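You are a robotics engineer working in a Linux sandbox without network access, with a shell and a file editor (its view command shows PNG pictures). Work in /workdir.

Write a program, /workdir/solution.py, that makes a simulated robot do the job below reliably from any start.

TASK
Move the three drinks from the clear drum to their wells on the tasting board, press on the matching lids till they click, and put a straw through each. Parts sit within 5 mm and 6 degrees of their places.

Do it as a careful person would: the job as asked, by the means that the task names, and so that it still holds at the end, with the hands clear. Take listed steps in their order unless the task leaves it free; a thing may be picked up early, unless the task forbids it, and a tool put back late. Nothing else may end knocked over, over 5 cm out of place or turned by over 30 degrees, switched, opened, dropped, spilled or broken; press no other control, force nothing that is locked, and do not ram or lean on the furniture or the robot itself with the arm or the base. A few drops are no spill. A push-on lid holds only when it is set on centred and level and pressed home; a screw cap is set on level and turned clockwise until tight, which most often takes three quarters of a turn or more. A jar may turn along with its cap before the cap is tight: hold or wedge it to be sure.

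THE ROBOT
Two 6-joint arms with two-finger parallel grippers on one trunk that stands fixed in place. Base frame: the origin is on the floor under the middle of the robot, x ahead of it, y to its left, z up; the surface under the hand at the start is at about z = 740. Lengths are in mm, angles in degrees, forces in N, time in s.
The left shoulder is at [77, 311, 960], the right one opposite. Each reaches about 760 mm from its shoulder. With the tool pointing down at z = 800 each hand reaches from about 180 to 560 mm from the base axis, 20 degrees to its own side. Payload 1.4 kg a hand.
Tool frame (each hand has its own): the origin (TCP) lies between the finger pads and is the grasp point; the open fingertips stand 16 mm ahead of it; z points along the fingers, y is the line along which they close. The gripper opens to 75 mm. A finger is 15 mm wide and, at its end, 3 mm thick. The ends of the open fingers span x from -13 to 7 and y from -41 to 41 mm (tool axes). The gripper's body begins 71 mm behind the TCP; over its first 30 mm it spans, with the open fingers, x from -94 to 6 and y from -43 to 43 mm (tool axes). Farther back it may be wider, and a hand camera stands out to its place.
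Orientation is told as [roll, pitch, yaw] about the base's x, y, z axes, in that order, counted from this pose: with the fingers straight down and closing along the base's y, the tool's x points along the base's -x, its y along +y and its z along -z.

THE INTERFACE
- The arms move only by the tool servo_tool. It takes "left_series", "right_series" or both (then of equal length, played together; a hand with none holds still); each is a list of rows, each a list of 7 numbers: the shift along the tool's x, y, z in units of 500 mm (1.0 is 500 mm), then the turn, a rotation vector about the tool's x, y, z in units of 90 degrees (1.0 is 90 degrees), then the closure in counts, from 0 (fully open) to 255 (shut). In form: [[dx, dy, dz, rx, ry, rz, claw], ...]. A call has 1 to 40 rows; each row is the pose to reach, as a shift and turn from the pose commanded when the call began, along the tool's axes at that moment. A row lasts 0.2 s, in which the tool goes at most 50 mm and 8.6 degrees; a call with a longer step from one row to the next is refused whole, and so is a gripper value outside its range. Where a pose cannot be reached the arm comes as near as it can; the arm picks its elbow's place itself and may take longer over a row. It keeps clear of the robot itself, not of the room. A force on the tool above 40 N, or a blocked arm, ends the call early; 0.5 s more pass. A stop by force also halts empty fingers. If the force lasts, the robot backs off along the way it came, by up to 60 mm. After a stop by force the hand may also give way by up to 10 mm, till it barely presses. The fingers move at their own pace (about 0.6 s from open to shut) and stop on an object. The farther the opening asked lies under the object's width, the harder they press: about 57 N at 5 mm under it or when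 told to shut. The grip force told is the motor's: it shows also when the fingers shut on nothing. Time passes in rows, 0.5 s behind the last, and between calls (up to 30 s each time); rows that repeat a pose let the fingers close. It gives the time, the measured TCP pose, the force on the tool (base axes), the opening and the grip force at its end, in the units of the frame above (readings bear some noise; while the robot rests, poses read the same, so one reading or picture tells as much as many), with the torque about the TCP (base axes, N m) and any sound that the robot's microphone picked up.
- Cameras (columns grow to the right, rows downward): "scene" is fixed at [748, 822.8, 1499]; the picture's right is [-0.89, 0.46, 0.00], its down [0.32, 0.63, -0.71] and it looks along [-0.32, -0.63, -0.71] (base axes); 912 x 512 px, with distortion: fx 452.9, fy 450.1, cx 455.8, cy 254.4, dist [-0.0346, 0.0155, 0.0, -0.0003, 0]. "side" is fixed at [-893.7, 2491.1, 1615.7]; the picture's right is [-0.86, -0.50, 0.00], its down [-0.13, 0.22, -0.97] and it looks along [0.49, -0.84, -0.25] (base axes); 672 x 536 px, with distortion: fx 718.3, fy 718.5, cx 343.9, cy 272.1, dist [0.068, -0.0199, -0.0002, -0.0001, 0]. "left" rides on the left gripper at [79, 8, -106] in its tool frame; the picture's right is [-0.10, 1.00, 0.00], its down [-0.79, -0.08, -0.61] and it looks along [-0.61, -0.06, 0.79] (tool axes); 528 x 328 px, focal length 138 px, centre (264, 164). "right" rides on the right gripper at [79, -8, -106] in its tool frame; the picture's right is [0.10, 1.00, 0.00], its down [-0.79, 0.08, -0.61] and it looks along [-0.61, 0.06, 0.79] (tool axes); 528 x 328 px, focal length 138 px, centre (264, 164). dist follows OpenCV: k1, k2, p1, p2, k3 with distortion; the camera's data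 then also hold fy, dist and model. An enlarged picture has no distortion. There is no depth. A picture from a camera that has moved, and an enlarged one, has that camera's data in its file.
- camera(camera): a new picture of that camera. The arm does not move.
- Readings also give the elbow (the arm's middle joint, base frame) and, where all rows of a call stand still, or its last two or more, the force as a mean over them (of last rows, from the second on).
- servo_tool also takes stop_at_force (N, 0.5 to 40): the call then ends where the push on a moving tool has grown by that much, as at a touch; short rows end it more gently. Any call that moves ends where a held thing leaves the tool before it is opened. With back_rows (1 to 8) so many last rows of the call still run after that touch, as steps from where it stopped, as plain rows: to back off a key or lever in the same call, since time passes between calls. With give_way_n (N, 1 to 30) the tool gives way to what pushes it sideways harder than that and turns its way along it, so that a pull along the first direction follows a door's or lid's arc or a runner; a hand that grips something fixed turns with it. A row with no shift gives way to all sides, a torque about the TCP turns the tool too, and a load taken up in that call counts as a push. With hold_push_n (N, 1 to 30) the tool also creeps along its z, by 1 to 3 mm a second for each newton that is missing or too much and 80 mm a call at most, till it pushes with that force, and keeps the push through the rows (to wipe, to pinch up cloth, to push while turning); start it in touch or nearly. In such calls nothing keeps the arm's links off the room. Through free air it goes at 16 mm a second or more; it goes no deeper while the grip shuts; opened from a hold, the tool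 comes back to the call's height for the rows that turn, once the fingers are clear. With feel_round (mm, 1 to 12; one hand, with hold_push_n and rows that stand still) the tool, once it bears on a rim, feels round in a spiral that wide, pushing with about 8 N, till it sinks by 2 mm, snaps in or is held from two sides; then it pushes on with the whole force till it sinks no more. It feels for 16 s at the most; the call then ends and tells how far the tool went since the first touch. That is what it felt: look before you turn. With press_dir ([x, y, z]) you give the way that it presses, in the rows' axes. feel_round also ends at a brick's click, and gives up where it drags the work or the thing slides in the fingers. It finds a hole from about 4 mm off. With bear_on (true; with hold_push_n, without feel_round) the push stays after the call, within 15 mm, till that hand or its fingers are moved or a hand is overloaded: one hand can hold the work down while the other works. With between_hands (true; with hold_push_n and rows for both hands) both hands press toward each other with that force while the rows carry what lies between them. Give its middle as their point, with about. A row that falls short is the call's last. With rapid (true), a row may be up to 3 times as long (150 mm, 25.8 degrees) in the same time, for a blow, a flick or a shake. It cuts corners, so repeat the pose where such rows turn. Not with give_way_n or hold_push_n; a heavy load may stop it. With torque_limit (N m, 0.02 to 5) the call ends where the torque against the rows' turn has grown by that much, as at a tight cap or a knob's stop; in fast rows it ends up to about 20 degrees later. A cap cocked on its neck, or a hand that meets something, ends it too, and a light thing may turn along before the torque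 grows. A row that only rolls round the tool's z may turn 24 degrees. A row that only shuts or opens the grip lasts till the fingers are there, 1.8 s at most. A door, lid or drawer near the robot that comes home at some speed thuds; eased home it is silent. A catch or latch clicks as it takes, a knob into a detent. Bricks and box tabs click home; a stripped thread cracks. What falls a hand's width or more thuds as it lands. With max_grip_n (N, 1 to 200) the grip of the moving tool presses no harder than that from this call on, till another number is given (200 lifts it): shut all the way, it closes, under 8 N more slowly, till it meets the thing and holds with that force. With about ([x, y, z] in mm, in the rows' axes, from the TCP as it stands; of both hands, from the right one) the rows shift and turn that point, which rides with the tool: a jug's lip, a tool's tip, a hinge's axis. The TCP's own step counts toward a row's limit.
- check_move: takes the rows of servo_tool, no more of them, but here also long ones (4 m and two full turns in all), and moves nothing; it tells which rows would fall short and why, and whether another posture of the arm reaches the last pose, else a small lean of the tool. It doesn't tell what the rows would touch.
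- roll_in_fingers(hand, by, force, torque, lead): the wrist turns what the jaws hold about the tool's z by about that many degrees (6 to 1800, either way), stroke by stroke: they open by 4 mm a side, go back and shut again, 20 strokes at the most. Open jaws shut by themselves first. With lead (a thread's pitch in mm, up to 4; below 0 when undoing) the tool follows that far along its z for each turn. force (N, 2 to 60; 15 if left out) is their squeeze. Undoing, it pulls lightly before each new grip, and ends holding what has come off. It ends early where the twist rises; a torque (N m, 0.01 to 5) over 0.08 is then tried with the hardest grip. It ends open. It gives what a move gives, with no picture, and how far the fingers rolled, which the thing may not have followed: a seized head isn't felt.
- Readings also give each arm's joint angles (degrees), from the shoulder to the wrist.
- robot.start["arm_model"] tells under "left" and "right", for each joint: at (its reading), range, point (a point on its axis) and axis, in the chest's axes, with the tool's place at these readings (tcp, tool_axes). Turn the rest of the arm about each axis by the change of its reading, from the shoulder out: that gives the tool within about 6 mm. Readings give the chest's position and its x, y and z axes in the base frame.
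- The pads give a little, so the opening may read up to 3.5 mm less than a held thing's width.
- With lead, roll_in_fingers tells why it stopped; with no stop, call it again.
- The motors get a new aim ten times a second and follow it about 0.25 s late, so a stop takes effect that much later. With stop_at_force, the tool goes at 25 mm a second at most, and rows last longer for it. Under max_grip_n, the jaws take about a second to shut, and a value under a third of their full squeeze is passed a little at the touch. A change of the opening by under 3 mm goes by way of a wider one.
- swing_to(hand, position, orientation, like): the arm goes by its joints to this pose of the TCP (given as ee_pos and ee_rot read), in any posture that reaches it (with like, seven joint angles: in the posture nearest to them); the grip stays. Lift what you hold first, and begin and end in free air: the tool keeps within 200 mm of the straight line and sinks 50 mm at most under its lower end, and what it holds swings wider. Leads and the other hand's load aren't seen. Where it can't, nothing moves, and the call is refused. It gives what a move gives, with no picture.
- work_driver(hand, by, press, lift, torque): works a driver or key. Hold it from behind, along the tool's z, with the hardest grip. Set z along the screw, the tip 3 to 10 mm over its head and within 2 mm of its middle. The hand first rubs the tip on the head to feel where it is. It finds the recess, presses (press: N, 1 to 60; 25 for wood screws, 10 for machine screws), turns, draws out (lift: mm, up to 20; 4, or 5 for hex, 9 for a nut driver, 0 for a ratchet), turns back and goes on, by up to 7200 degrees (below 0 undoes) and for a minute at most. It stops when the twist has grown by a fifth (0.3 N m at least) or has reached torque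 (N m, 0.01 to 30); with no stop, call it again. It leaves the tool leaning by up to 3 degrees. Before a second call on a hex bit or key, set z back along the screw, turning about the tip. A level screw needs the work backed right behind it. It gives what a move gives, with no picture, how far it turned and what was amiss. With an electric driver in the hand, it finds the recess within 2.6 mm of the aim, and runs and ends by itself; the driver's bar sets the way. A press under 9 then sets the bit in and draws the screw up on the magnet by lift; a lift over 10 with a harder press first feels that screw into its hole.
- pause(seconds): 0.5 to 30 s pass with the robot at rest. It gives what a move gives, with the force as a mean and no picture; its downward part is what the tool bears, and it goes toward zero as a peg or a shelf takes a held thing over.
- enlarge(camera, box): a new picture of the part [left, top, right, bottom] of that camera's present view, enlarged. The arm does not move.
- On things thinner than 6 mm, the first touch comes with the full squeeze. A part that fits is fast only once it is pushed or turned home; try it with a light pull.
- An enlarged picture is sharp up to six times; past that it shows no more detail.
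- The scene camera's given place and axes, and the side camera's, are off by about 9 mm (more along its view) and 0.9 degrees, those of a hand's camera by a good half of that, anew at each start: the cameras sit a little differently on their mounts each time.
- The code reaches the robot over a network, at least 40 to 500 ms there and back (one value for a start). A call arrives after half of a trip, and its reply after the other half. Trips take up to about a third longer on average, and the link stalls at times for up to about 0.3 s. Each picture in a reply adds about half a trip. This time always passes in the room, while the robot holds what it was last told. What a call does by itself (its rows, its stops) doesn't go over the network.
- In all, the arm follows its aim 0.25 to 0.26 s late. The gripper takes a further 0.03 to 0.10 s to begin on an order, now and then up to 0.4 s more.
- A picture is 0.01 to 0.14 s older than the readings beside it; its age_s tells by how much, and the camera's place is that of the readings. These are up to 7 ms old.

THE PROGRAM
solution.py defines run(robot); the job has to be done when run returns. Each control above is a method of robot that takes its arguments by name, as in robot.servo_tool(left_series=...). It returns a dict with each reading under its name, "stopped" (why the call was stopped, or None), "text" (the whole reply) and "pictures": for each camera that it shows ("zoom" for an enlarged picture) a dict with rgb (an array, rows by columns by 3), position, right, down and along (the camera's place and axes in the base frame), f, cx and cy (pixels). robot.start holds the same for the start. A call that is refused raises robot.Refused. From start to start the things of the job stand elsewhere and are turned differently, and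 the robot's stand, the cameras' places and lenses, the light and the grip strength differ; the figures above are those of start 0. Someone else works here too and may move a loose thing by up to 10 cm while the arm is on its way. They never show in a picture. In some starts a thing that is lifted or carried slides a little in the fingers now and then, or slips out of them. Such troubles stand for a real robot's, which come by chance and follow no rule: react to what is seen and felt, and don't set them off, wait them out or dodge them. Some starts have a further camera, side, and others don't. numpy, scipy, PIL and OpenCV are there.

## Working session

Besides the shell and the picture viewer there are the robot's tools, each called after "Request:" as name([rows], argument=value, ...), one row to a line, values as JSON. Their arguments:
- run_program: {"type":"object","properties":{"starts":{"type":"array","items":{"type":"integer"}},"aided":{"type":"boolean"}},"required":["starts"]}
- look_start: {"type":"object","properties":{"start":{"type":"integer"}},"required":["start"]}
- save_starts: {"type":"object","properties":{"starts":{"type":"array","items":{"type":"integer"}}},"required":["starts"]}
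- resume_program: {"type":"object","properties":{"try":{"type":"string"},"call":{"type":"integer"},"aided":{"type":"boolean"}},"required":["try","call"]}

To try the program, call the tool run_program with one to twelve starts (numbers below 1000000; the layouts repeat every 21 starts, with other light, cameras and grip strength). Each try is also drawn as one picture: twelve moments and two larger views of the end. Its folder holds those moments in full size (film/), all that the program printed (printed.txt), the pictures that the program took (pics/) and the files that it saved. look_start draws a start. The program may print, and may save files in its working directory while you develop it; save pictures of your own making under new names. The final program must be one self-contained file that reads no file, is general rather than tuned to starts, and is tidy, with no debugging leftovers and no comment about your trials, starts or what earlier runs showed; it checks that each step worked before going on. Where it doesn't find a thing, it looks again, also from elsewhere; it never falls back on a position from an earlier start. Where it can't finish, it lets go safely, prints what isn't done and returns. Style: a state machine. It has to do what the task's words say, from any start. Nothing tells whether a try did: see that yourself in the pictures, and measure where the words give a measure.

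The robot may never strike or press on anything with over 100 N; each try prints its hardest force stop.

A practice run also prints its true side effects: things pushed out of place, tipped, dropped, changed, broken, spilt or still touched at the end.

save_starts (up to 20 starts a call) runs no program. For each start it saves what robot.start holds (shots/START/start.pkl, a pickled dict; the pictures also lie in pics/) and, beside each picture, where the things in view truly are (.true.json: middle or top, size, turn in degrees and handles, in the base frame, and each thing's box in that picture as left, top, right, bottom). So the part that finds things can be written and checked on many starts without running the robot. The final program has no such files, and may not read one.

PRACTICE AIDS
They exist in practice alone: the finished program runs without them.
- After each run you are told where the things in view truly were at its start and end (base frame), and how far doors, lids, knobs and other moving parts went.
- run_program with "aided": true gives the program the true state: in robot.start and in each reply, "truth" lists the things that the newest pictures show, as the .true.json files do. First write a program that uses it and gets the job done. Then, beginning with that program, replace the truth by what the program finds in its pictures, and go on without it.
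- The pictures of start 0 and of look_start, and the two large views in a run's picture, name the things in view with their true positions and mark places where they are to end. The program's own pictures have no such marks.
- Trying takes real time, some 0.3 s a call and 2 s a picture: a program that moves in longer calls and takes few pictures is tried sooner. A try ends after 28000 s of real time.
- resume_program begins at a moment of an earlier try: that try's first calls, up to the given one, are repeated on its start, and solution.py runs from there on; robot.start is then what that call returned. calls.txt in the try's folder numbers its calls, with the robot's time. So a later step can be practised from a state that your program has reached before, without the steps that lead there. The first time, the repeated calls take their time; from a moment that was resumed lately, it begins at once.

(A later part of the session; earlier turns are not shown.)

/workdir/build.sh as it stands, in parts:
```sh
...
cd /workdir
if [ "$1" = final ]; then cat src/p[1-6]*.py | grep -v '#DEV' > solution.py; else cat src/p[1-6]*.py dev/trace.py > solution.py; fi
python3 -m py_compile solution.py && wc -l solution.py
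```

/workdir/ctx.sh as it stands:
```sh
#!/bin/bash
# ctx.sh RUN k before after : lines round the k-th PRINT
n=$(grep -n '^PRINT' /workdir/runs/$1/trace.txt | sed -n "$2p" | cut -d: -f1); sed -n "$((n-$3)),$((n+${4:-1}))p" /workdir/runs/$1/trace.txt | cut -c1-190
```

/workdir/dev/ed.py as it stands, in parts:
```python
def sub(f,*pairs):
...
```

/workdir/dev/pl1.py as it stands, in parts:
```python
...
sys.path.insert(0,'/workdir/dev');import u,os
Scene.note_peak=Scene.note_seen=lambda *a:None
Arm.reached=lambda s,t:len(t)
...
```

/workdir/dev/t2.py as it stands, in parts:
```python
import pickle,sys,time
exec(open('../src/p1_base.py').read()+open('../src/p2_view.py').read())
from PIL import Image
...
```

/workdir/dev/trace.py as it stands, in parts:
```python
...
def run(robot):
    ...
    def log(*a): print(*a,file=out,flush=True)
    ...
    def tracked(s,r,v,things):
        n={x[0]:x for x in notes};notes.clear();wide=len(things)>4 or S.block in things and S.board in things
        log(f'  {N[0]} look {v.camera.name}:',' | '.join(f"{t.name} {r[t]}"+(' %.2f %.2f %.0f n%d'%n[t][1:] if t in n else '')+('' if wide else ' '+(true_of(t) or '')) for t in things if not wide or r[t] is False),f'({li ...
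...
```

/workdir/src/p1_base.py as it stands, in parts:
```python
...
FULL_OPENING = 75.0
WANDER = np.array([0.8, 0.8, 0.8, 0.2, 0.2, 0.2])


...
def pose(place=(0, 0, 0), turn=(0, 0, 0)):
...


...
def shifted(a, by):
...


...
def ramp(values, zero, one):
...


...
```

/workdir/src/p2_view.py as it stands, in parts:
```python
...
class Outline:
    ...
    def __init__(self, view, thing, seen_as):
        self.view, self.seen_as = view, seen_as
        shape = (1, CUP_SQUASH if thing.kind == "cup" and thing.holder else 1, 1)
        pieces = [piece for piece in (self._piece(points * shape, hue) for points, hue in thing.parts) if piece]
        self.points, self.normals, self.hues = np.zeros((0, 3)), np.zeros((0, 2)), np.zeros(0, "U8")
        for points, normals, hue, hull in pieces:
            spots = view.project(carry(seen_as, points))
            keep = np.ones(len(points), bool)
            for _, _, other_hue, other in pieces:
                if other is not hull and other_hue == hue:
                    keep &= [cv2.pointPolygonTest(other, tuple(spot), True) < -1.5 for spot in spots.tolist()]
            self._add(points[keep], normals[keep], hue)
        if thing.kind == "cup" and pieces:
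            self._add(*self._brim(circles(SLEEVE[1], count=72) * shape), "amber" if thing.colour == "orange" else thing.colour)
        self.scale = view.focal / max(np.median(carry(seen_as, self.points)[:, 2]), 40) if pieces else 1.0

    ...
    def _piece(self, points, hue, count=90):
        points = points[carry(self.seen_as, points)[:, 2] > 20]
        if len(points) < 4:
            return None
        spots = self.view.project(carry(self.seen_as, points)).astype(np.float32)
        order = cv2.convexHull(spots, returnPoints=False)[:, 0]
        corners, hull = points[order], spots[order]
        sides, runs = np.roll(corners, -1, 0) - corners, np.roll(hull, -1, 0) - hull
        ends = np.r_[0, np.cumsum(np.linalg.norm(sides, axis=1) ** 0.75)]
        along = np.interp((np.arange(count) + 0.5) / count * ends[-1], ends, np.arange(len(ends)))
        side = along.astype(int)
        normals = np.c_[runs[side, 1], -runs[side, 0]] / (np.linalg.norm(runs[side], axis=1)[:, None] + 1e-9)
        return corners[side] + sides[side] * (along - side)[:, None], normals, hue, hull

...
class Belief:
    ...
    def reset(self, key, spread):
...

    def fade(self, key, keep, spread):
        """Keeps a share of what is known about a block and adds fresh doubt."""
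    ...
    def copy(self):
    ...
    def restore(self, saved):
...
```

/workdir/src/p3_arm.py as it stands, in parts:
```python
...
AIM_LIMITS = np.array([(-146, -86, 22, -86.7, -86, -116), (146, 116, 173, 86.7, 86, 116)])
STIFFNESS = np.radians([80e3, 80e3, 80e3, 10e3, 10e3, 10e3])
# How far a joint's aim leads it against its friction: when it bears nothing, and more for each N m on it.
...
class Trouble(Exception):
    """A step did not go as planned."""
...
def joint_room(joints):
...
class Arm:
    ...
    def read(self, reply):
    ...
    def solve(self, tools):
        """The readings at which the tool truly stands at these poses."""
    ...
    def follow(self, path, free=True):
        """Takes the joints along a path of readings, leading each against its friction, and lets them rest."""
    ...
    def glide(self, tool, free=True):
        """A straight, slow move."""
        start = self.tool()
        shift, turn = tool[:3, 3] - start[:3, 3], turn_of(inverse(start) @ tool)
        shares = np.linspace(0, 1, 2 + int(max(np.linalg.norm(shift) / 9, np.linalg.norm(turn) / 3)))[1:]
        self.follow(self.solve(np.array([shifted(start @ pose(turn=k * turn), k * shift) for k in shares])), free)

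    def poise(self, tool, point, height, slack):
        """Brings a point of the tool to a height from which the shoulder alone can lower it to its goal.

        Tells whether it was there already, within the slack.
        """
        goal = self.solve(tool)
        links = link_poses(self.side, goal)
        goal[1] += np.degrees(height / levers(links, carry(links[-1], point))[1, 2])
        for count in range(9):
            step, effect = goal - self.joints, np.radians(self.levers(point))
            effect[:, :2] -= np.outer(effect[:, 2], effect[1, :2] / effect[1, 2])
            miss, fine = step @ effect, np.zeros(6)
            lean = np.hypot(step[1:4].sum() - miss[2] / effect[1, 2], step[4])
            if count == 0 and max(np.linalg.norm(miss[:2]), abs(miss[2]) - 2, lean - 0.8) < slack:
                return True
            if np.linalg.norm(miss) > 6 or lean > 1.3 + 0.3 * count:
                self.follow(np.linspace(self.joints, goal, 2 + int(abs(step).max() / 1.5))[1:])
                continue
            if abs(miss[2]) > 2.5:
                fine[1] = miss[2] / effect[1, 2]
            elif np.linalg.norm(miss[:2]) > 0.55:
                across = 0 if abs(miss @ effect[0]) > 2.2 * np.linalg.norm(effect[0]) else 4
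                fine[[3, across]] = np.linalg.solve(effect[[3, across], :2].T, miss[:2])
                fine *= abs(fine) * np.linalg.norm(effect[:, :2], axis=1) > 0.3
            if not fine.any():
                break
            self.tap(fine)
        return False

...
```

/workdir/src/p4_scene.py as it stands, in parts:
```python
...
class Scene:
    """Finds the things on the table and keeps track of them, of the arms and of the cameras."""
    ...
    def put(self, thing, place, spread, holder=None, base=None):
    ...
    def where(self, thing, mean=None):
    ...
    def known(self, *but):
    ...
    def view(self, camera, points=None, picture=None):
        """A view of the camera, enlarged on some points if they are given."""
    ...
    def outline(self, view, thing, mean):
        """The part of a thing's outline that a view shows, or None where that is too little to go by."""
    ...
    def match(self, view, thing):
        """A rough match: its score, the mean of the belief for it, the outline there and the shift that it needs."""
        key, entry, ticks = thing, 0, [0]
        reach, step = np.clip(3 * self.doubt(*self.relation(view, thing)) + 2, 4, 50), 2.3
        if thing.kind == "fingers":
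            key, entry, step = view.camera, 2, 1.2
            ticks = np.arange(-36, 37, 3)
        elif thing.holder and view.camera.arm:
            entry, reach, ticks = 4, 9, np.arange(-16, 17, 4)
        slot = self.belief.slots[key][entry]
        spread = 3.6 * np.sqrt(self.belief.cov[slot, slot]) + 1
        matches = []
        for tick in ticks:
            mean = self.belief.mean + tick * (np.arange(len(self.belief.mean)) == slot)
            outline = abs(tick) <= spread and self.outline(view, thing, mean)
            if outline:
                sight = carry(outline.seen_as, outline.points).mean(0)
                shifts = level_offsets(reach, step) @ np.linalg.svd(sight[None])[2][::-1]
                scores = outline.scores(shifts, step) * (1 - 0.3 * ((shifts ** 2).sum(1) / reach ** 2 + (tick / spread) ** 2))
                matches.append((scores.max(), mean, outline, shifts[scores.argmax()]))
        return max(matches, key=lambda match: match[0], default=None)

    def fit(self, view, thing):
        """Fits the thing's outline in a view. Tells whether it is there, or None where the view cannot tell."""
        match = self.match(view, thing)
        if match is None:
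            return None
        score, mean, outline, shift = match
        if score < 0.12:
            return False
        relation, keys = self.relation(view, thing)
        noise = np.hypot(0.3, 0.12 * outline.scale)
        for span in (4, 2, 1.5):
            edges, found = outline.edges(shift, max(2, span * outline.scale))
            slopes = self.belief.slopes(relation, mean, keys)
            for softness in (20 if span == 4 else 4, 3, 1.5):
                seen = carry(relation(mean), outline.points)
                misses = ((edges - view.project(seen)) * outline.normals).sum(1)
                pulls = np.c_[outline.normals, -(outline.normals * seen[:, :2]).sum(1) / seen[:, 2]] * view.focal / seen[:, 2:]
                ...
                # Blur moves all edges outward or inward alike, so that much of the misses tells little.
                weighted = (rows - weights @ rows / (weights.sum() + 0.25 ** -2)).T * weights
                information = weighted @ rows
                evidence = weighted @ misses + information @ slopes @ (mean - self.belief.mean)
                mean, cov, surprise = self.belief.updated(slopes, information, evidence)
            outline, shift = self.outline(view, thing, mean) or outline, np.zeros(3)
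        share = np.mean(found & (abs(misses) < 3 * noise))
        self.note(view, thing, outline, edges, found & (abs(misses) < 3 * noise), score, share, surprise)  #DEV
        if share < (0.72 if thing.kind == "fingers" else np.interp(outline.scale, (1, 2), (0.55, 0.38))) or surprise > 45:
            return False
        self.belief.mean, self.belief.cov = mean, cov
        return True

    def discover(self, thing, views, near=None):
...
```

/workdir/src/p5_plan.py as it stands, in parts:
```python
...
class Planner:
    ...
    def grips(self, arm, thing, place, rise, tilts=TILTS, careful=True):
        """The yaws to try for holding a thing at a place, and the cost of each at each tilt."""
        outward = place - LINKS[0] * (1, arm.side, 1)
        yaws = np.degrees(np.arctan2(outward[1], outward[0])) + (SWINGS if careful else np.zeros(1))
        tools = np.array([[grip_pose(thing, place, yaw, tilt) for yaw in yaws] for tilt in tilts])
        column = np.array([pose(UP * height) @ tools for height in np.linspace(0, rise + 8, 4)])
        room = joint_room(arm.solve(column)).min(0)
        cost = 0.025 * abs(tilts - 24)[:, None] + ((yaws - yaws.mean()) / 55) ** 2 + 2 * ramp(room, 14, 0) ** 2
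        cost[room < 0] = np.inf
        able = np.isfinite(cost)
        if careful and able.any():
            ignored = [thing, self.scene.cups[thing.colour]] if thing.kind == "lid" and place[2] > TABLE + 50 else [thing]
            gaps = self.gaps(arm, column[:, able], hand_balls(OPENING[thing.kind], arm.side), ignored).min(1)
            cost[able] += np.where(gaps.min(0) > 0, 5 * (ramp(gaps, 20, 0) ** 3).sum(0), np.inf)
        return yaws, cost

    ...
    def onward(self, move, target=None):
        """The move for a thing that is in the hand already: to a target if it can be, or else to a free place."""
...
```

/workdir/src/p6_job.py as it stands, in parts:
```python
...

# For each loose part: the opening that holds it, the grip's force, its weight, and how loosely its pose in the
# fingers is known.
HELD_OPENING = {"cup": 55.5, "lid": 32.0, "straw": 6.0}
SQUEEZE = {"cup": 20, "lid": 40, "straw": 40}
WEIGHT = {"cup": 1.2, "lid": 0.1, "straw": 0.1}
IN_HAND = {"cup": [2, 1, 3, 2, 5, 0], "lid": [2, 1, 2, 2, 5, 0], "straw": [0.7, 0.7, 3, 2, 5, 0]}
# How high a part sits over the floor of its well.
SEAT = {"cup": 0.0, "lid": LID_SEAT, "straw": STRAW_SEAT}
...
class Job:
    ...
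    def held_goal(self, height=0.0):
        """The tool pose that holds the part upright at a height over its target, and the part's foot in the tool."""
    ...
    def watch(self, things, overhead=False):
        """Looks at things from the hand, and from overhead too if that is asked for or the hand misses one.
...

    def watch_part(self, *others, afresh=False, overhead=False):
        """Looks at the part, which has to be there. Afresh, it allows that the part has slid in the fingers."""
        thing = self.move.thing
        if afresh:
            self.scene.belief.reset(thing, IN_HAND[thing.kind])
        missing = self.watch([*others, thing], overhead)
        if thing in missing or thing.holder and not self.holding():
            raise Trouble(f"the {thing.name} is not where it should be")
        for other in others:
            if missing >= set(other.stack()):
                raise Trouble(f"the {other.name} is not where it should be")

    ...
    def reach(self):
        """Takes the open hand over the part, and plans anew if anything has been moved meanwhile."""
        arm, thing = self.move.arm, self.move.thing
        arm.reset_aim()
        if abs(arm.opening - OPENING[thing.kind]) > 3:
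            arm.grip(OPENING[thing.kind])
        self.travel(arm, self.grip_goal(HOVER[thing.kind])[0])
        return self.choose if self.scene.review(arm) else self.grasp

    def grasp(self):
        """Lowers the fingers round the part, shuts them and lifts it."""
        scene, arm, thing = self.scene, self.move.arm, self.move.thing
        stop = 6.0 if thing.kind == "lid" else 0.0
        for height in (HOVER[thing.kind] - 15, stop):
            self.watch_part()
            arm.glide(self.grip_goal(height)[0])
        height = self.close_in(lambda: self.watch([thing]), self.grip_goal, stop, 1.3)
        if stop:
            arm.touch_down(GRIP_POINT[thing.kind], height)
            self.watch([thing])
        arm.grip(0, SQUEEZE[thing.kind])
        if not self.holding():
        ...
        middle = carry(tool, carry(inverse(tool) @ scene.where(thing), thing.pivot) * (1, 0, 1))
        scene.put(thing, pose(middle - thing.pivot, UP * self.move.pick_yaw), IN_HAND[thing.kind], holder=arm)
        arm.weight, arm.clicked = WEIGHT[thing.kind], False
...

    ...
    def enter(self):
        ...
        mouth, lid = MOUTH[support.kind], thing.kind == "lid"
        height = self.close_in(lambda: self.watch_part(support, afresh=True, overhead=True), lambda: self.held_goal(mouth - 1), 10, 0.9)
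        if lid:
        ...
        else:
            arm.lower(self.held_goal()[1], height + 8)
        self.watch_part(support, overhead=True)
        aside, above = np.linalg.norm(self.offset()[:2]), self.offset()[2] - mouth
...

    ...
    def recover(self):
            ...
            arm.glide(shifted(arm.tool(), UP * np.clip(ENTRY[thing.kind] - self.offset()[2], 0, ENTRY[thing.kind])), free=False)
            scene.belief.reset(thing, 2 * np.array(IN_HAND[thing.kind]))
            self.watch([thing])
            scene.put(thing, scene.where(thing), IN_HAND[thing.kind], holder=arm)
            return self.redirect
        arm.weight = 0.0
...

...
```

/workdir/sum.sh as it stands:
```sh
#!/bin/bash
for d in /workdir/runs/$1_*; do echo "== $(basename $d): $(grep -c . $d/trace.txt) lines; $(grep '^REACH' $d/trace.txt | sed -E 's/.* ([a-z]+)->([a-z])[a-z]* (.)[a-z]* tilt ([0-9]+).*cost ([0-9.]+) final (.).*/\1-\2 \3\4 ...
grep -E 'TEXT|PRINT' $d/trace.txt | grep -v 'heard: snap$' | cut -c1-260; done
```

View /workdir/pics/a.png

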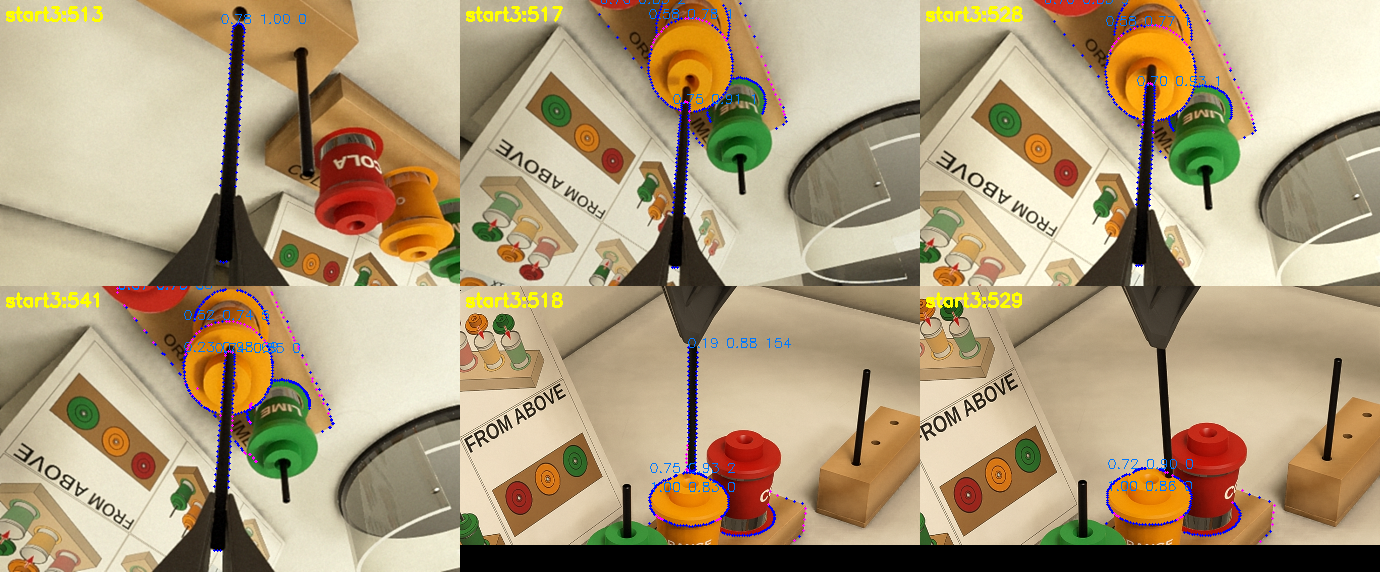

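```bash
cd /workdir && cp -r src dev/src_v2 && cd dev && cat > e1.py <<'EOF'
from ed import *
sub('p1_base.py',("WANDER = np.array([0.8, 0.8, 0.8, 0.2, 0.2, 0.2])\n",
"""# Doubts about a pose, as shifts and turns: of a tool from one posture to the next, of a part that has just been
# gripped, and of one that may have slid in the fingers.
WANDER = np.array([0.8, 0.8, 0.8, 0.2, 0.2, 0.2])
GRIPPED = np.array([1.5, 1.0, 2.0, 2.0, 2.5, 0.0])
SLID = np.array([2.0, 0.2, 3.0, 0.3, 5.0, 0.0])
"""))
sub('p2_view.py',("        self.view, self.seen_as = view, seen_as\n","        self.view, self.seen_as = view, seen_as\n        self.evenness = 0.5 if thing.kind == \"straw\" else 0.75  # under 1, more of the points go to the round ends\n"),
("** 0.75)]","** self.evenness)]"))
sub('p4_scene.py',("""        elif thing.holder and view.camera.arm:
            entry, reach, ticks = 4, 9, np.arange(-16, 17, 4)
""","""        elif thing.holder:
            entry, reach, ticks = 4, min(reach, 9 if view.camera.arm else 14), np.arange(-16, 17, 2)
"""),
('''    def fit(self, view, thing):
        """Fits the thing's outline in a view. Tells whether it is there, or None where the view cannot tell."""
        match''','''    def refine(self, view, thing):
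        """A fine match: the share of the outline that lies on edges, 0 if too little, and the belief that follows."""
        match'''),
("""        if score < 0.12:
            return False
""","""        if score < 0.12:
            return 0, None
"""),
("""        if share < (0.72 if thing.kind == "fingers" else np.interp(outline.scale, (1, 2), (0.55, 0.38))) or surprise > 45:
            return False
        self.belief.mean, self.belief.cov = mean, cov
        return True
""",'''        least = 0.72 if thing.kind == "fingers" else np.interp(outline.scale, (1, 2), (0.55, 0.38))
        return share * (share >= least and surprise < 45), (mean, cov)

    def fit(self, view, thing):
        """Fits the thing's outline in a view. Tells whether it is there, or None where the view cannot tell."""
        best = self.refine(view, thing)
        if best is None:
            return None
        if thing.holder and thing in self.things and best[0] < 0.85:
            before = self.belief.copy()
            self.belief.fade(thing, 1, SLID)
            slid = self.refine(view, thing) or best
            self.belief.restore(before)
            self.note_slid(thing, best[0], slid[0])  #DEV
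            if slid[0] > max(best[0], 0.5) + 0.12:
                best = slid
        if best[0]:
            self.belief.mean, self.belief.cov = best[1]
        return bool(best[0])
'''))
sub('p5_plan.py',("""        room = joint_room(arm.solve(column)).min(0)
        cost = 0.025 * abs(tilts - 24)[:, None] + ((yaws - yaws.mean()) / 55) ** 2 + 2 * ramp(room, 14, 0) ** 2
""","""        joints = arm.solve(column)
        room, stretch = joint_room(joints).min(0), ramp(joints[..., 2].min(0), 62, 28)
        cost = 0.025 * abs(tilts - 24)[:, None] + ((yaws - yaws.mean()) / 55) ** 2 + 2 * ramp(room, 14, 0) ** 2 + 2 * stretch ** 2
"""))
sub('p3_arm.py',('''        """A straight, slow move."""''','''        """A straight, slow move, as far as the arm can reach."""'''),
("""        self.follow(self.solve(np.array([shifted(start @ pose(turn=k * turn), k * shift) for k in shares])), free)
""","""        path = self.solve(np.array([shifted(start @ pose(turn=k * turn), k * shift) for k in shares]))
        least = min(joint_room(self.joints), -LIMIT_SLACK)
        self.follow([self.joints, *itertools.takewhile(lambda joints: joint_room(joints) > least, path)], free)
"""),
("""        goal = self.solve(tool)
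""","""        goal = self.solve(tool)
        if joint_room(goal) < -LIMIT_SLACK:
            raise Trouble(f"the {self.name} hand cannot reach that pose")
"""),
("STIFFNESS =","LIMIT_SLACK = 3.0\nSTIFFNESS ="))
sub('p6_job.py',("""# For each loose part: the opening that holds it, the grip's force, its weight, and how loosely its pose in the
# fingers is known.
""","""# For each loose part: the opening that holds it, the grip's force and its weight.
"""),
("""IN_HAND = {"cup": [2, 1, 3, 2, 5, 0], "lid": [2, 1, 2, 2, 5, 0], "straw": [0.7, 0.7, 3, 2, 5, 0]}
""",""),
('''    def watch_part(self, *others, afresh=False, overhead=False):
        """Looks at the part, which has to be there. Afresh, it allows that the part has slid in the fingers."""
        thing = self.move.thing
        if afresh:
            self.scene.belief.reset(thing, IN_HAND[thing.kind])
''','''    def watch_part(self, *others, overhead=False):
        """Looks at the part and at other things, which all have to be there."""
        thing = self.move.thing
'''),
("self.move.pick_yaw), IN_HAND[thing.kind], holder=arm)","self.move.pick_yaw), GRIPPED, holder=arm)"),
("support, afresh=True, overhead=True","support, overhead=True"),
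("""            scene.belief.reset(thing, 2 * np.array(IN_HAND[thing.kind]))
            self.watch([thing])
            scene.put(thing, scene.where(thing), IN_HAND[thing.kind], holder=arm)
""","""            self.watch([thing], overhead=True)
"""),
("        scene, arm, thing = self.scene, self.move.arm, self.move.thing\n        if thing.holder and thing.kind == \"lid\"","        arm, thing = self.move.arm, self.move.thing\n        if thing.holder and thing.kind == \"lid\""),
("""        thing = self.move.thing
        self.move = self.planner.onward(self.move, self.seat""","""        thing, upright = self.move.thing, self.held_goal()[0]
        move = self.move._replace(tilt=np.degrees(np.arctan2(-upright[2, 0], -upright[2, 2])))
        self.move = self.planner.onward(move, self.seat"""))
s=open('trace.py').read()
s=s.replace("    Scene.note_seen=","    Scene.note_slid=lambda s,t,a,b:b>a+0.05 and log(f'   SLID? {N[0]} {t.name} {a:.2f} -> {b:.2f}')\n    Scene.note_seen=")
s=s.replace("n={x[0]:x for x in notes}","n={x[0]:x for x in notes[::-1]}")
open('trace.py','w').write(s)
EOF
python3 e1.py && cd .. && sed -n '/def follow/,/def tap/p' src/p3_arm.py | head -12 && ./build.sh && cat dev/pl1.py
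```

```text
    def follow(self, path, free=True):
        """Takes the joints along a path of readings, leading each against its friction, and lets them rest."""
        aims, last, way, travel = [], self.joints, np.zeros(6), np.zeros(6)
        for joints in path:
            step = np.where(abs(joints - last) > 0.05, joints - last, 0)
            travel = np.where(step * way < 0, 0, travel) + abs(step)
            way = np.where(step != 0, np.sign(step), way)
            for place in [last + step] if aims else [last, last + step]:
                rest, friction = self.resting(place)
                aims.append(rest + way * (friction + np.where(way < 0, *self.extra_lead)))
            last = last + step
        self.send([*aims, aims[-1], aims[-1], self.resting(last)[0]])
1580 solution.py
import glob
exec(''.join(open(f).read() for f in sorted(glob.glob('/workdir/src/p[1-5]*.py')))+open('/workdir/dev/hooks.py').read())
sys.path.insert(0,'/workdir/dev');import u,os
Scene.note_peak=Scene.note_seen=lambda *a:None
Arm.reached=lambda s,t:len(t)
def scene_of(s):
    st=pickle.load(open(f'/workdir/shots/{s}/start.pkl','rb'))
    class R: start=st
    T=u.truth(s);Z=np.zeros(6);P=lambda t:pose([*t['centre'][:2],t['foot_top_z'][0]],[0,0,t['yaw']])
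    sw=sorted([t for t in T if 'straw' in t['name']],key=lambda t:-t['centre'][1]);f=f'/workdir/dev/leaf{s}.npy'
    if not os.path.exists(f):
        S=Scene(R);V=[S.view(c,picture=st['pictures'][c.name]) for c in (S.overhead,*S.cameras.values())]
        for t in S.things[:6]:S.discover(t,V)
        np.save(f,inverse(S.where(S.block))@S.where(S.leaflet))
    S=Scene(R);B=shifted(P(sw[1]),-6*UP);S.put(S.block,B,Z);S.put(S.leaflet,B@np.load(f),Z);S.put(S.drum,B@pose((-572,-32,0),(0,0,90)),Z)
    for t,w in zip(S.straws,sw):S.put(t,P(w),Z)
    for t in T:
        for x in S.things:
            if x.parts and x.name==t['name'].replace('taster ','').replace('tasting ',''):S.put(x,P(t),Z)
    for a in S.arms:
        a.joints=joints_for(a.side,rest_pose(a));a.links=link_poses(a.side,a.joints)
    return S
if __name__=='__main__':
  for s in map(int,sys.argv[1:]):
    S=scene_of(s);P=Planner(S);out=[];t0=time.time();W={c:carry(S.where(S.board),WELLS[c]) for c in COLOURS};free=list(S.straws)
    for kind,h in(('cup',0),('lid',LID_SEAT),('straw',STRAW_SEAT)):
        todo=sorted(COLOURS,key=lambda c:-np.linalg.norm(W[c][:2]))
        while todo:
            M=[]
            for c in todo:
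                for t in(free if kind=='straw' else [(S.cups if kind=='cup' else S.lids)[c]]):
                    m=P.plan(t,W[c]+UP*h)
                    if m:M.append((m.cost,c,m))
                if M and min(x[0] for x in M)<8:break
            if not M: out.append(f'NO {kind} {todo}');break
            _,c,m=min(M,key=lambda x:x[0]);src=S.where(m.thing)[:3,3]
            r=P.route(m.arm,rest_pose(m.arm),grip_pose(m.thing,src,m.pick_yaw,m.tilt,HOVER[kind]),OPENING[kind])
            S.put(m.thing,pose(m.target),np.zeros(6))
            r2=P.route(m.arm,grip_pose(m.thing,m.target,m.place_yaw,m.tilt,HOVER[kind]),rest_pose(m.arm),OPENING[kind])
            out.append(f"{kind[0]}{c[0]}{'' if m.final else '*'} {m.arm.name[0].upper()}{m.tilt:.0f} {m.cost:.1f}"+'!'*(r is None)+'?'*(r2 is None))
            if m.final:
                todo.remove(c)
                if kind=='straw':free.remove(m.thing)
    print(s,' | '.join(out),round(time.time()-t0),flush=True)
```

Request:
run_program(starts=[0,3,43,44,47,50,51,53,54,55], aided=true)

```text
start 0: the program ran to its end; ended at 686 s after 457 calls; force stops 0; side effects: none; picture: runs/025_start0/film.png
truly, at the start (base frame, mm): tasting board middle [508.0, 176.0, 755.0], turned -178.0 degrees; cola taster cup middle [309.0, 227.0, 783.0], turned 50.0 degrees; black steel straw middle [480.0, -85.0, 816.0], turned -90.0 degrees; orange taster cup middle [521.0, 579.0, 783.0], turned -58.0 degrees; black steel straw middle [480.0, -130.0, 816.0], turned -90.0 degrees; lime taster cup middle [435.0, 405.0, 797.0], turned 63.0 degrees; black steel straw middle [480.0, -175.0, 816.0], turned -90.0 degrees; red taster lid middle [470.0, -240.0, 750.0], turned -49.0 degrees; orange taster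 lid middle [414.0, -45.0, 750.0], turned 154.0 degrees; green taster lid middle [363.0, -150.0, 750.0], turned -88.0 degrees
truly, at the end (base frame, mm): tasting board middle [508.0, 176.0, 755.0], turned -178.0 degrees; cola taster cup middle [592.0, 170.0, 791.0], turned 66.0 degrees; black steel straw middle [592.0, 170.0, 822.0], turned -61.0 degrees; orange taster cup middle [509.0, 166.0, 791.0], turned -132.0 degrees; black steel straw middle [509.0, 167.0, 822.0], turned -61.0 degrees; lime taster cup middle [423.0, 165.0, 791.0], turned 26.0 degrees; black steel straw middle [423.0, 165.0, 822.0], turned -54.0 degrees; red taster lid middle [592.0, 170.0, 839.0], turned -34.0 degrees; orange taster lid middle [509.0, 166.0, 839.0], turned 170.0 degrees; green taster lid middle [423.0, 165.0, 839.0], turned -41.0 degrees
Done: three drinks in their wells, with lids and straws.

start 3: the program ran to its end; ended at 739 s after 526 calls; force stops 0; side effects: none; picture: runs/025_start3/film.png
truly, at the start (base frame, mm): tasting board middle [576.0, -283.0, 755.0], turned 42.0 degrees; cola taster cup middle [761.0, 95.0, 797.0], turned 123.0 degrees; black steel straw middle [385.0, -364.0, 816.0], turned -135.0 degrees; orange taster cup middle [537.0, 37.0, 783.0], turned 12.0 degrees; black steel straw middle [354.0, -396.0, 816.0], turned -135.0 degrees; lime taster cup middle [491.0, -47.0, 783.0], turned 125.0 degrees; black steel straw middle [322.0, -428.0, 816.0], turned -135.0 degrees; red taster lid middle [274.0, -379.0, 750.0], turned -108.0 degrees; orange taster lid middle [382.0, -285.0, 750.0], turned 135.0 degrees; green taster lid middle [229.0, -493.0, 750.0], turned -71.0 degrees
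truly, at the end (base frame, mm): tasting board middle [575.0, -283.0, 755.0], turned 42.0 degrees; cola taster cup middle [506.0, -333.0, 791.0], turned 70.0 degrees; black steel straw middle [506.0, -333.0, 822.0], turned -128.0 degrees; orange taster cup middle [570.0, -276.0, 791.0], turned -21.0 degrees; black steel straw middle [570.0, -276.0, 822.0], turned -113.0 degrees; lime taster cup middle [631.0, -219.0, 791.0], turned 102.0 degrees; black steel straw middle [632.0, -219.0, 822.0], turned -100.0 degrees; red taster lid middle [506.0, -333.0, 839.0], turned -23.0 degrees; orange taster lid middle [570.0, -276.0, 839.0], turned 173.0 degrees; green taster lid middle [631.0, -219.0, 839.0], turned 25.0 degrees
enter: the green lid has not found its way in
Done: three drinks in their wells, with lids and straws.

start 43: the program ran to its end; ended at 573 s after 441 calls; force stops 0; side effects: none; picture: runs/025_start43/film.png
truly, at the start (base frame, mm): tasting board middle [462.0, 239.0, 755.0], turned -164.0 degrees; cola taster cup middle [514.0, 494.0, 797.0], turned -126.0 degrees; black steel straw middle [480.0, -35.0, 816.0], turned -90.0 degrees; orange taster cup middle [318.0, 388.0, 783.0], turned -30.0 degrees; black steel straw middle [480.0, -80.0, 816.0], turned -90.0 degrees; lime taster cup middle [395.0, 537.0, 797.0], turned 21.0 degrees; black steel straw middle [480.0, -125.0, 816.0], turned -90.0 degrees; red taster lid middle [673.0, -58.0, 750.0], turned -156.0 degrees; orange taster lid middle [399.0, 10.0, 750.0], turned 93.0 degrees; green taster lid middle [376.0, -106.0, 750.0], turned -82.0 degrees; tasting leaflet middle [753.0, 237.0, 873.0], turned -92.0 degrees
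truly, at the end (base frame, mm): tasting board middle [462.0, 239.0, 755.0], turned -164.0 degrees; cola taster cup middle [546.0, 255.0, 791.0], turned -140.0 degrees; black steel straw middle [546.0, 254.0, 822.0], turned -55.0 degrees; orange taster cup middle [464.0, 231.0, 791.0], turned -58.0 degrees; black steel straw middle [464.0, 231.0, 822.0], turned -57.0 degrees; lime taster cup middle [383.0, 208.0, 791.0], turned -30.0 degrees; black steel straw middle [382.0, 208.0, 822.0], turned -61.0 degrees; red taster lid middle [546.0, 255.0, 839.0], turned -102.0 degrees; orange taster lid middle [464.0, 231.0, 839.0], turned 125.0 degrees; green taster lid middle [383.0, 208.0, 839.0], turned -46.0 degrees
Done: three drinks in their wells, with lids and straws.

start 44: the program ran to its end; ended at 602 s after 445 calls; force stops 0; side effects: none; picture: runs/025_start44/film.png
truly, at the start (base frame, mm): tasting board middle [542.0, 135.0, 755.0], turned 104.0 degrees; cola taster cup middle [475.0, 428.0, 797.0], turned 50.0 degrees; black steel straw middle [530.0, -85.0, 816.0], turned -90.0 degrees; orange taster cup middle [394.0, 291.0, 783.0], turned -65.0 degrees; black steel straw middle [530.0, -130.0, 816.0], turned -90.0 degrees; lime taster cup middle [345.0, 414.0, 783.0], turned 47.0 degrees; black steel straw middle [530.0, -175.0, 816.0], turned -90.0 degrees; red taster lid middle [419.0, -86.0, 750.0], turned -109.0 degrees; orange taster lid middle [388.0, 57.0, 750.0], turned 138.0 degrees; green taster lid middle [530.0, -258.0, 750.0], turned 140.0 degrees
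truly, at the end (base frame, mm): tasting board middle [542.0, 135.0, 755.0], turned 104.0 degrees; cola taster cup middle [553.0, 50.0, 791.0], turned 7.0 degrees; black steel straw middle [513.0, 216.0, 822.0], turned -60.0 degrees; orange taster cup middle [533.0, 134.0, 791.0], turned -97.0 degrees; black steel straw middle [553.0, 49.0, 822.0], turned -74.0 degrees; lime taster cup middle [513.0, 216.0, 791.0], turned 15.0 degrees; black steel straw middle [534.0, 135.0, 822.0], turned -63.0 degrees; red taster lid middle [553.0, 50.0, 839.0], turned -88.0 degrees; orange taster lid middle [533.0, 134.0, 839.0], turned 156.0 degrees; green taster lid middle [513.0, 216.0, 839.0], turned -161.0 degrees
Done: three drinks in their wells, with lids and straws.

start 47: the program ran to its end; ended at 661 s after 458 calls; force stops 0; side effects: none; picture: runs/025_start47/film.png
truly, at the start (base frame, mm): tasting board middle [445.0, 139.0, 755.0], turned 162.0 degrees; cola taster cup middle [297.0, 461.0, 783.0], turned -82.0 degrees; black steel straw middle [480.0, -85.0, 816.0], turned -90.0 degrees; orange taster cup middle [387.0, 485.0, 797.0], turned 94.0 degrees; black steel straw middle [480.0, -130.0, 816.0], turned -90.0 degrees; lime taster cup middle [485.0, 406.0, 797.0], turned -30.0 degrees; black steel straw middle [480.0, -175.0, 816.0], turned -90.0 degrees; red taster lid middle [465.0, -364.0, 750.0], turned -22.0 degrees; orange taster lid middle [355.0, -19.0, 750.0], turned -112.0 degrees; green taster lid middle [327.0, -222.0, 750.0], turned 124.0 degrees
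truly, at the end (base frame, mm): tasting board middle [445.0, 139.0, 755.0], turned 162.0 degrees; cola taster cup middle [524.0, 103.0, 791.0], turned -127.0 degrees; black steel straw middle [523.0, 103.0, 822.0], turned -71.0 degrees; orange taster cup middle [442.0, 130.0, 791.0], turned 41.0 degrees; black steel straw middle [443.0, 131.0, 822.0], turned -68.0 degrees; lime taster cup middle [360.0, 158.0, 791.0], turned -44.0 degrees; black steel straw middle [361.0, 158.0, 822.0], turned -49.0 degrees; red taster lid middle [524.0, 103.0, 839.0], turned 28.0 degrees; orange taster lid middle [442.0, 130.0, 839.0], turned -87.0 degrees; green taster lid middle [360.0, 158.0, 839.0], turned 178.0 degrees
grasp: the cola cup is not where it should be
Done: three drinks in their wells, with lids and straws.

start 50: the program ran to its end; ended at 563 s after 459 calls; force stops 0; side effects: none; picture: runs/025_start50/film.png
truly, at the start (base frame, mm): tasting board middle [460.0, 142.0, 755.0], turned -16.0 degrees; cola taster cup middle [335.0, 347.0, 783.0], turned 123.0 degrees; black steel straw middle [480.0, -35.0, 816.0], turned -90.0 degrees; orange taster cup middle [473.0, 545.0, 797.0], turned -86.0 degrees; black steel straw middle [480.0, -80.0, 816.0], turned -90.0 degrees; lime taster cup middle [573.0, 319.0, 783.0], turned 4.0 degrees; black steel straw middle [480.0, -125.0, 816.0], turned -90.0 degrees; red taster lid middle [473.0, -325.0, 750.0], turned -112.0 degrees; orange taster lid middle [367.0, -6.0, 750.0], turned -45.0 degrees; green taster lid middle [366.0, -118.0, 750.0], turned -120.0 degrees
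truly, at the end (base frame, mm): tasting board middle [460.0, 142.0, 755.0], turned -16.0 degrees; cola taster cup middle [380.0, 174.0, 791.0], turned 91.0 degrees; black steel straw middle [544.0, 125.0, 822.0], turned -70.0 degrees; orange taster cup middle [461.0, 150.0, 791.0], turned -163.0 degrees; black steel straw middle [462.0, 150.0, 822.0], turned -68.0 degrees; lime taster cup middle [544.0, 125.0, 791.0], turned -18.0 degrees; black steel straw middle [380.0, 174.0, 822.0], turned -66.0 degrees; red taster lid middle [380.0, 174.0, 839.0], turned -40.0 degrees; orange taster lid middle [461.0, 150.0, 839.0], turned -19.0 degrees; green taster lid middle [544.0, 125.0, 839.0], turned -85.0 degrees
Done: three drinks in their wells, with lids and straws.

start 51: the program ran to its end; ended at 531 s after 380 calls; force stops 0; side effects: none; picture: runs/025_start51/film.png
truly, at the start (base frame, mm): tasting board middle [442.0, 128.0, 755.0], turned 152.0 degrees; cola taster cup middle [413.0, 301.0, 797.0], turned -9.0 degrees; black steel straw middle [480.0, -135.0, 816.0], turned -90.0 degrees; orange taster cup middle [571.0, 298.0, 783.0], turned 77.0 degrees; black steel straw middle [480.0, -180.0, 816.0], turned -90.0 degrees; lime taster cup middle [312.0, 314.0, 783.0], turned -24.0 degrees; black steel straw middle [480.0, -225.0, 816.0], turned -90.0 degrees; red taster lid middle [408.0, -342.0, 750.0], turned -122.0 degrees; orange taster lid middle [568.0, -228.0, 750.0], turned 48.0 degrees; green taster lid middle [537.0, -45.0, 750.0], turned -50.0 degrees; tasting leaflet middle [737.0, 131.0, 873.0], turned -88.0 degrees
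truly, at the end (base frame, mm): tasting board middle [442.0, 128.0, 755.0], turned 152.0 degrees; cola taster cup middle [513.0, 82.0, 791.0], turned -10.0 degrees; black steel straw middle [512.0, 81.0, 822.0], turned -70.0 degrees; orange taster cup middle [437.0, 120.0, 791.0], turned 90.0 degrees; black steel straw middle [363.0, 160.0, 822.0], turned -36.0 degrees; lime taster cup middle [363.0, 160.0, 791.0], turned -65.0 degrees; black steel straw middle [437.0, 119.0, 822.0], turned -53.0 degrees; red taster lid middle [513.0, 82.0, 839.0], turned -48.0 degrees; orange taster lid middle [437.0, 120.0, 839.0], turned 75.0 degrees; green taster lid middle [363.0, 160.0, 839.0], turned -9.0 degrees
Done: three drinks in their wells, with lids and straws.

start 53: the program ran to its end; ended at 731 s after 409 calls; force stops 0; side effects: none; picture: runs/025_start53/film.png
truly, at the start (base frame, mm): tasting board middle [437.0, 60.0, 755.0], turned 172.0 degrees; cola taster cup middle [411.0, 368.0, 797.0], turned -47.0 degrees; black steel straw middle [480.0, -85.0, 816.0], turned -90.0 degrees; orange taster cup middle [517.0, 580.0, 783.0], turned -158.0 degrees; black steel straw middle [480.0, -130.0, 816.0], turned -90.0 degrees; lime taster cup middle [371.0, 232.0, 783.0], turned -60.0 degrees; black steel straw middle [480.0, -175.0, 816.0], turned -90.0 degrees; red taster lid middle [361.0, -241.0, 750.0], turned -15.0 degrees; orange taster lid middle [525.0, -268.0, 750.0], turned -127.0 degrees; green taster lid middle [595.0, -115.0, 750.0], turned -26.0 degrees
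truly, at the end (base frame, mm): tasting board middle [437.0, 60.0, 755.0], turned 172.0 degrees; cola taster cup middle [519.0, 39.0, 791.0], turned -50.0 degrees; black steel straw middle [518.0, 40.0, 822.0], turned -76.0 degrees; orange taster cup middle [434.0, 51.0, 791.0], turned 108.0 degrees; black steel straw middle [351.0, 63.0, 822.0], turned -56.0 degrees; lime taster cup middle [352.0, 64.0, 791.0], turned -87.0 degrees; black steel straw middle [433.0, 51.0, 822.0], turned -63.0 degrees; red taster lid middle [519.0, 39.0, 839.0], turned 11.0 degrees; orange taster lid middle [434.0, 51.0, 839.0], turned -87.0 degrees; green taster lid middle [352.0, 64.0, 839.0], turned -19.0 degrees
Done: three drinks in their wells, with lids and straws.

start 54: the program ran to its end; ended at 738 s after 417 calls; force stops 0; side effects: none; picture: runs/025_start54/film.png
truly, at the start (base frame, mm): tasting board middle [435.0, 165.0, 755.0], turned -169.0 degrees; cola taster cup middle [329.0, 334.0, 783.0], turned -156.0 degrees; black steel straw middle [480.0, -85.0, 816.0], turned -90.0 degrees; orange taster cup middle [501.0, 485.0, 797.0], turned 97.0 degrees; black steel straw middle [480.0, -130.0, 816.0], turned -90.0 degrees; lime taster cup middle [440.0, 390.0, 797.0], turned -87.0 degrees; black steel straw middle [480.0, -175.0, 816.0], turned -90.0 degrees; red taster lid middle [347.0, 24.0, 750.0], turned -21.0 degrees; orange taster lid middle [332.0, -86.0, 750.0], turned 92.0 degrees; green taster lid middle [585.0, 33.0, 750.0], turned -3.0 degrees
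truly, at the end (base frame, mm): tasting board middle [435.0, 165.0, 755.0], turned -169.0 degrees; cola taster cup middle [520.0, 173.0, 791.0], turned 168.0 degrees; black steel straw middle [521.0, 173.0, 822.0], turned -62.0 degrees; orange taster cup middle [436.0, 157.0, 791.0], turned 40.0 degrees; black steel straw middle [437.0, 157.0, 822.0], turned -65.0 degrees; lime taster cup middle [353.0, 142.0, 791.0], turned -117.0 degrees; black steel straw middle [352.0, 142.0, 822.0], turned -49.0 degrees; red taster lid middle [520.0, 173.0, 839.0], turned 8.0 degrees; orange taster lid middle [436.0, 157.0, 839.0], turned 126.0 degrees; green taster lid middle [353.0, 142.0, 839.0], turned -17.0 degrees
Done: three drinks in their wells, with lids and straws.

start 55: the program ran to its end; ended at 743 s after 537 calls; force stops 0; side effects: none; picture: runs/025_start55/film.png
truly, at the start (base frame, mm): tasting board middle [560.0, 191.0, 755.0], turned -12.0 degrees; cola taster cup middle [369.0, 225.0, 783.0], turned 88.0 degrees; black steel straw middle [530.0, -135.0, 816.0], turned -90.0 degrees; orange taster cup middle [471.0, 469.0, 797.0], turned -90.0 degrees; black steel straw middle [530.0, -180.0, 816.0], turned -90.0 degrees; lime taster cup middle [356.0, 448.0, 783.0], turned -158.0 degrees; black steel straw middle [530.0, -225.0, 816.0], turned -90.0 degrees; red taster lid middle [565.0, -16.0, 750.0], turned -98.0 degrees; orange taster lid middle [450.0, -296.0, 750.0], turned -62.0 degrees; green taster lid middle [454.0, 24.0, 750.0], turned -111.0 degrees
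truly, at the end (base frame, mm): tasting board middle [560.0, 191.0, 755.0], turned -12.0 degrees; cola taster cup middle [479.0, 217.0, 791.0], turned 142.0 degrees; black steel straw middle [645.0, 182.0, 822.0], turned -33.0 degrees; orange taster cup middle [561.0, 199.0, 791.0], turned -150.0 degrees; black steel straw middle [562.0, 199.0, 822.0], turned -55.0 degrees; lime taster cup middle [644.0, 182.0, 791.0], turned -156.0 degrees; black steel straw middle [478.0, 216.0, 822.0], turned -50.0 degrees; red taster lid middle [479.0, 217.0, 839.0], turned -77.0 degrees; orange taster lid middle [561.0, 199.0, 839.0], turned 9.0 degrees; green taster lid middle [644.0, 182.0, 839.0], turned -87.0 degrees
enter: the left hand cannot reach that pose
enter: the left hand cannot reach that pose
Done: three drinks in their wells, with lids and straws.
```

```bash
cd /workdir && ./sum.sh 025 | grep -v Done; grep -c 'SLID?' runs/025_*/trace.txt | tr '\n' ' '; grep 'SLID?' runs/025_*/trace.txt | cut -c10- | head -40; ./ctx.sh 025_start47 1 14 3
```

```text
== 025_start0: 508 lines; cr l30 0.4|co l24 2.7|cg l24 0.0|lo l24 1.3|lg l24 1.3|lr r42 8.5*|lr l30 1.4|lr l30 1.5|sr l42 0.9|so l48 1.2|sg r48 1.3|
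== 025_start3: 535 lines; cg r30 0.4|co r30 0.6|cr l72 8.4*|cr r18 0.4|lg r30 2.4|lo r42 2.7|lr r48 3.9|sg r42 1.0|so r30 0.4|sr r24 0.0|
PRINT enter: the green lid has not found its way in
== 025_start43: 495 lines; cr l36 0.9|co l24 0.0|cg l24 0.0|lo l24 1.2|lr r48 8.0*|lr l24 1.1|lg l24 1.1|sr l30 0.5|so l36 0.8|sg l42 1.1|
== 025_start44: 512 lines; cg l24 0.0|cr l24 0.3|co l24 0.1|lg r30 6.9*|lg l24 1.2|lr l30 1.5|lo l24 1.2|sg l42 1.1|sr l48 1.4|so l60 1.8|
== 025_start47: 501 lines; cr l24 0.6|cr l24 0.6|co l24 0.0|cg l24 0.5|lr r42 2.1|lo l24 1.3|lg r30 1.5|sr l36 0.7|so l42 1.0|sg r48 1.3|
PRINT grasp: the cola cup is not where it should be
== 025_start50: 494 lines; cg l24 0.0|co l30 0.6|cr l24 0.0|lg l24 1.2|lo l24 1.2|lr r36 1.9|sg l30 0.6|so l36 0.7|sr l42 1.0|
== 025_start51: 476 lines; cr l24 0.3|co l18 2.8|cg l24 0.1|lr r36 2.0|lr r36 2.3|lo r30 1.8|lg r30 1.8|sr l48 1.2|so r42 1.1|sg r48 1.3|
== 025_start53: 460 lines; cr l24 0.5|co l18 3.9|cg l24 0.0|lr r30 1.6|lo r24 1.2|lg r24 1.6|sr l36 0.8|so r30 0.5|sg r24 0.0|
== 025_start54: 473 lines; cr l24 0.1|co l42 1.6|cg l24 0.1|lr l24 1.2|lo l24 1.2|lg l30 1.7|sr l36 0.7|so l42 1.0|sg r36 0.8|
== 025_start55: 579 lines; cg l42 1.4|co l24 0.2|cr l24 1.3|lg l42 2.2|lo r24 6.5*|lo l24 1.1|lr l36 1.9|sg l54 1.9|so l60 2.0|sr r66 2.1|
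PRINT enter: the left hand cannot reach that pose
PRINT enter: the left hand cannot reach that pose
runs/025_start0/trace.txt:0 runs/025_start3/trace.txt:2 runs/025_start43/trace.txt:0 runs/025_start44/trace.txt:1 runs/025_start47/trace.txt:3 runs/025_start50/trace.txt:3 runs/025_start51/trace.txt:1 runs/025_start53/trace.txt:1 runs/025_start54/trace.txt:1 runs/025_start55/trace.txt:16 start3/trace.txt:   SLID? 499 straw 0.50 -> 0.93
start3/trace.txt:   SLID? 507 straw 0.79 -> 1.00
start44/trace.txt:   SLID? 344 straw 0.83 -> 0.89
start47/trace.txt:   SLID? 341 straw 0.82 -> 0.98
start47/trace.txt:   SLID? 383 straw 0.61 -> 0.91
start47/trace.txt:   SLID? 443 straw 0.82 -> 0.96
start50/trace.txt:   SLID? 84 orange cup 0.78 -> 0.90
start50/trace.txt:   SLID? 371 straw 0.78 -> 1.00
start50/trace.txt:   SLID? 441 straw 0.83 -> 0.98
start51/trace.txt:   SLID? 204 orange lid 0.38 -> 0.51
start53/trace.txt:   SLID? 86 orange cup 0.00 -> 0.87
start54/trace.txt:   SLID? 398 straw 0.81 -> 0.96
start55/trace.txt:   SLID? 43 lime cup 0.69 -> 0.76
start55/trace.txt:   SLID? 255 orange lid 0.64 -> 0.84
start55/trace.txt:   SLID? 262 orange lid 0.55 -> 0.60
start55/trace.txt:   SLID? 263 orange lid 0.49 -> 0.75
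start55/trace.txt:   SLID? 274 orange lid 0.56 -> 0.79
start55/trace.txt:   SLID? 278 orange lid 0.44 -> 0.68
start55/trace.txt:   SLID? 282 orange lid 0.39 -> 0.75
start55/trace.txt:   SLID? 292 orange lid 0.68 -> 0.86
start55/trace.txt:   SLID? 295 orange lid 0.59 -> 0.73
start55/trace.txt:   SLID? 299 orange lid 0.61 -> 0.84
start55/trace.txt:   SLID? 311 orange lid 0.00 -> 0.59
start55/trace.txt:   SLID? 315 orange lid 0.49 -> 0.82
start55/trace.txt:   SLID? 326 orange lid 0.58 -> 0.67
start55/trace.txt:   SLID? 329 orange lid 0.59 -> 0.71
start55/trace.txt:   SLID? 371 red lid 0.78 -> 0.86
start55/trace.txt:   SLID? 451 straw 0.74 -> 0.91
     seen [True, True, True, True, True, True, True]
   peak cola cup [294. 456. 740.] 0 1.3
     seen [True, False, True, True, None, None, None]
   peak orange cup [390. 492. 740.] 0 2.2
     seen [True, True, True, True, True, None, True]
CHOOSE call 15 t 23.6 
REACH call 16 t 23.6 cola cup->red left tilt 24.0 yaws 22 -23 cost 0.6 final True
  17 reset_aim  grip-part [ -56.4 -171.3  236.3] w 75.1
  18 travel left [293.  461.6 862.8] grip-part [ 0.3  0.4 43.9] w 75.1
  20 look left: orange cup False 0.22 0.52 1 n93 (2 ok)
  20 look scene:  (7 ok)
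GRASP call 20 t 42.2 
  21 look left: cola cup False 0.88 0.91 46 n109 err[-3.9  0.5 -0. ] tilt 0.0/0 
  22 look scene: cola cup None err[-3.9  0.5 -0. ] tilt 0.0/0 
PRINT grasp: the cola cup is not where it should be
   trouble pics 23 24
RECOVER call 24 t 42.2 
  25 grip 75.0 grip-part [-2.3 -2.4 44.5] w 75.1
```

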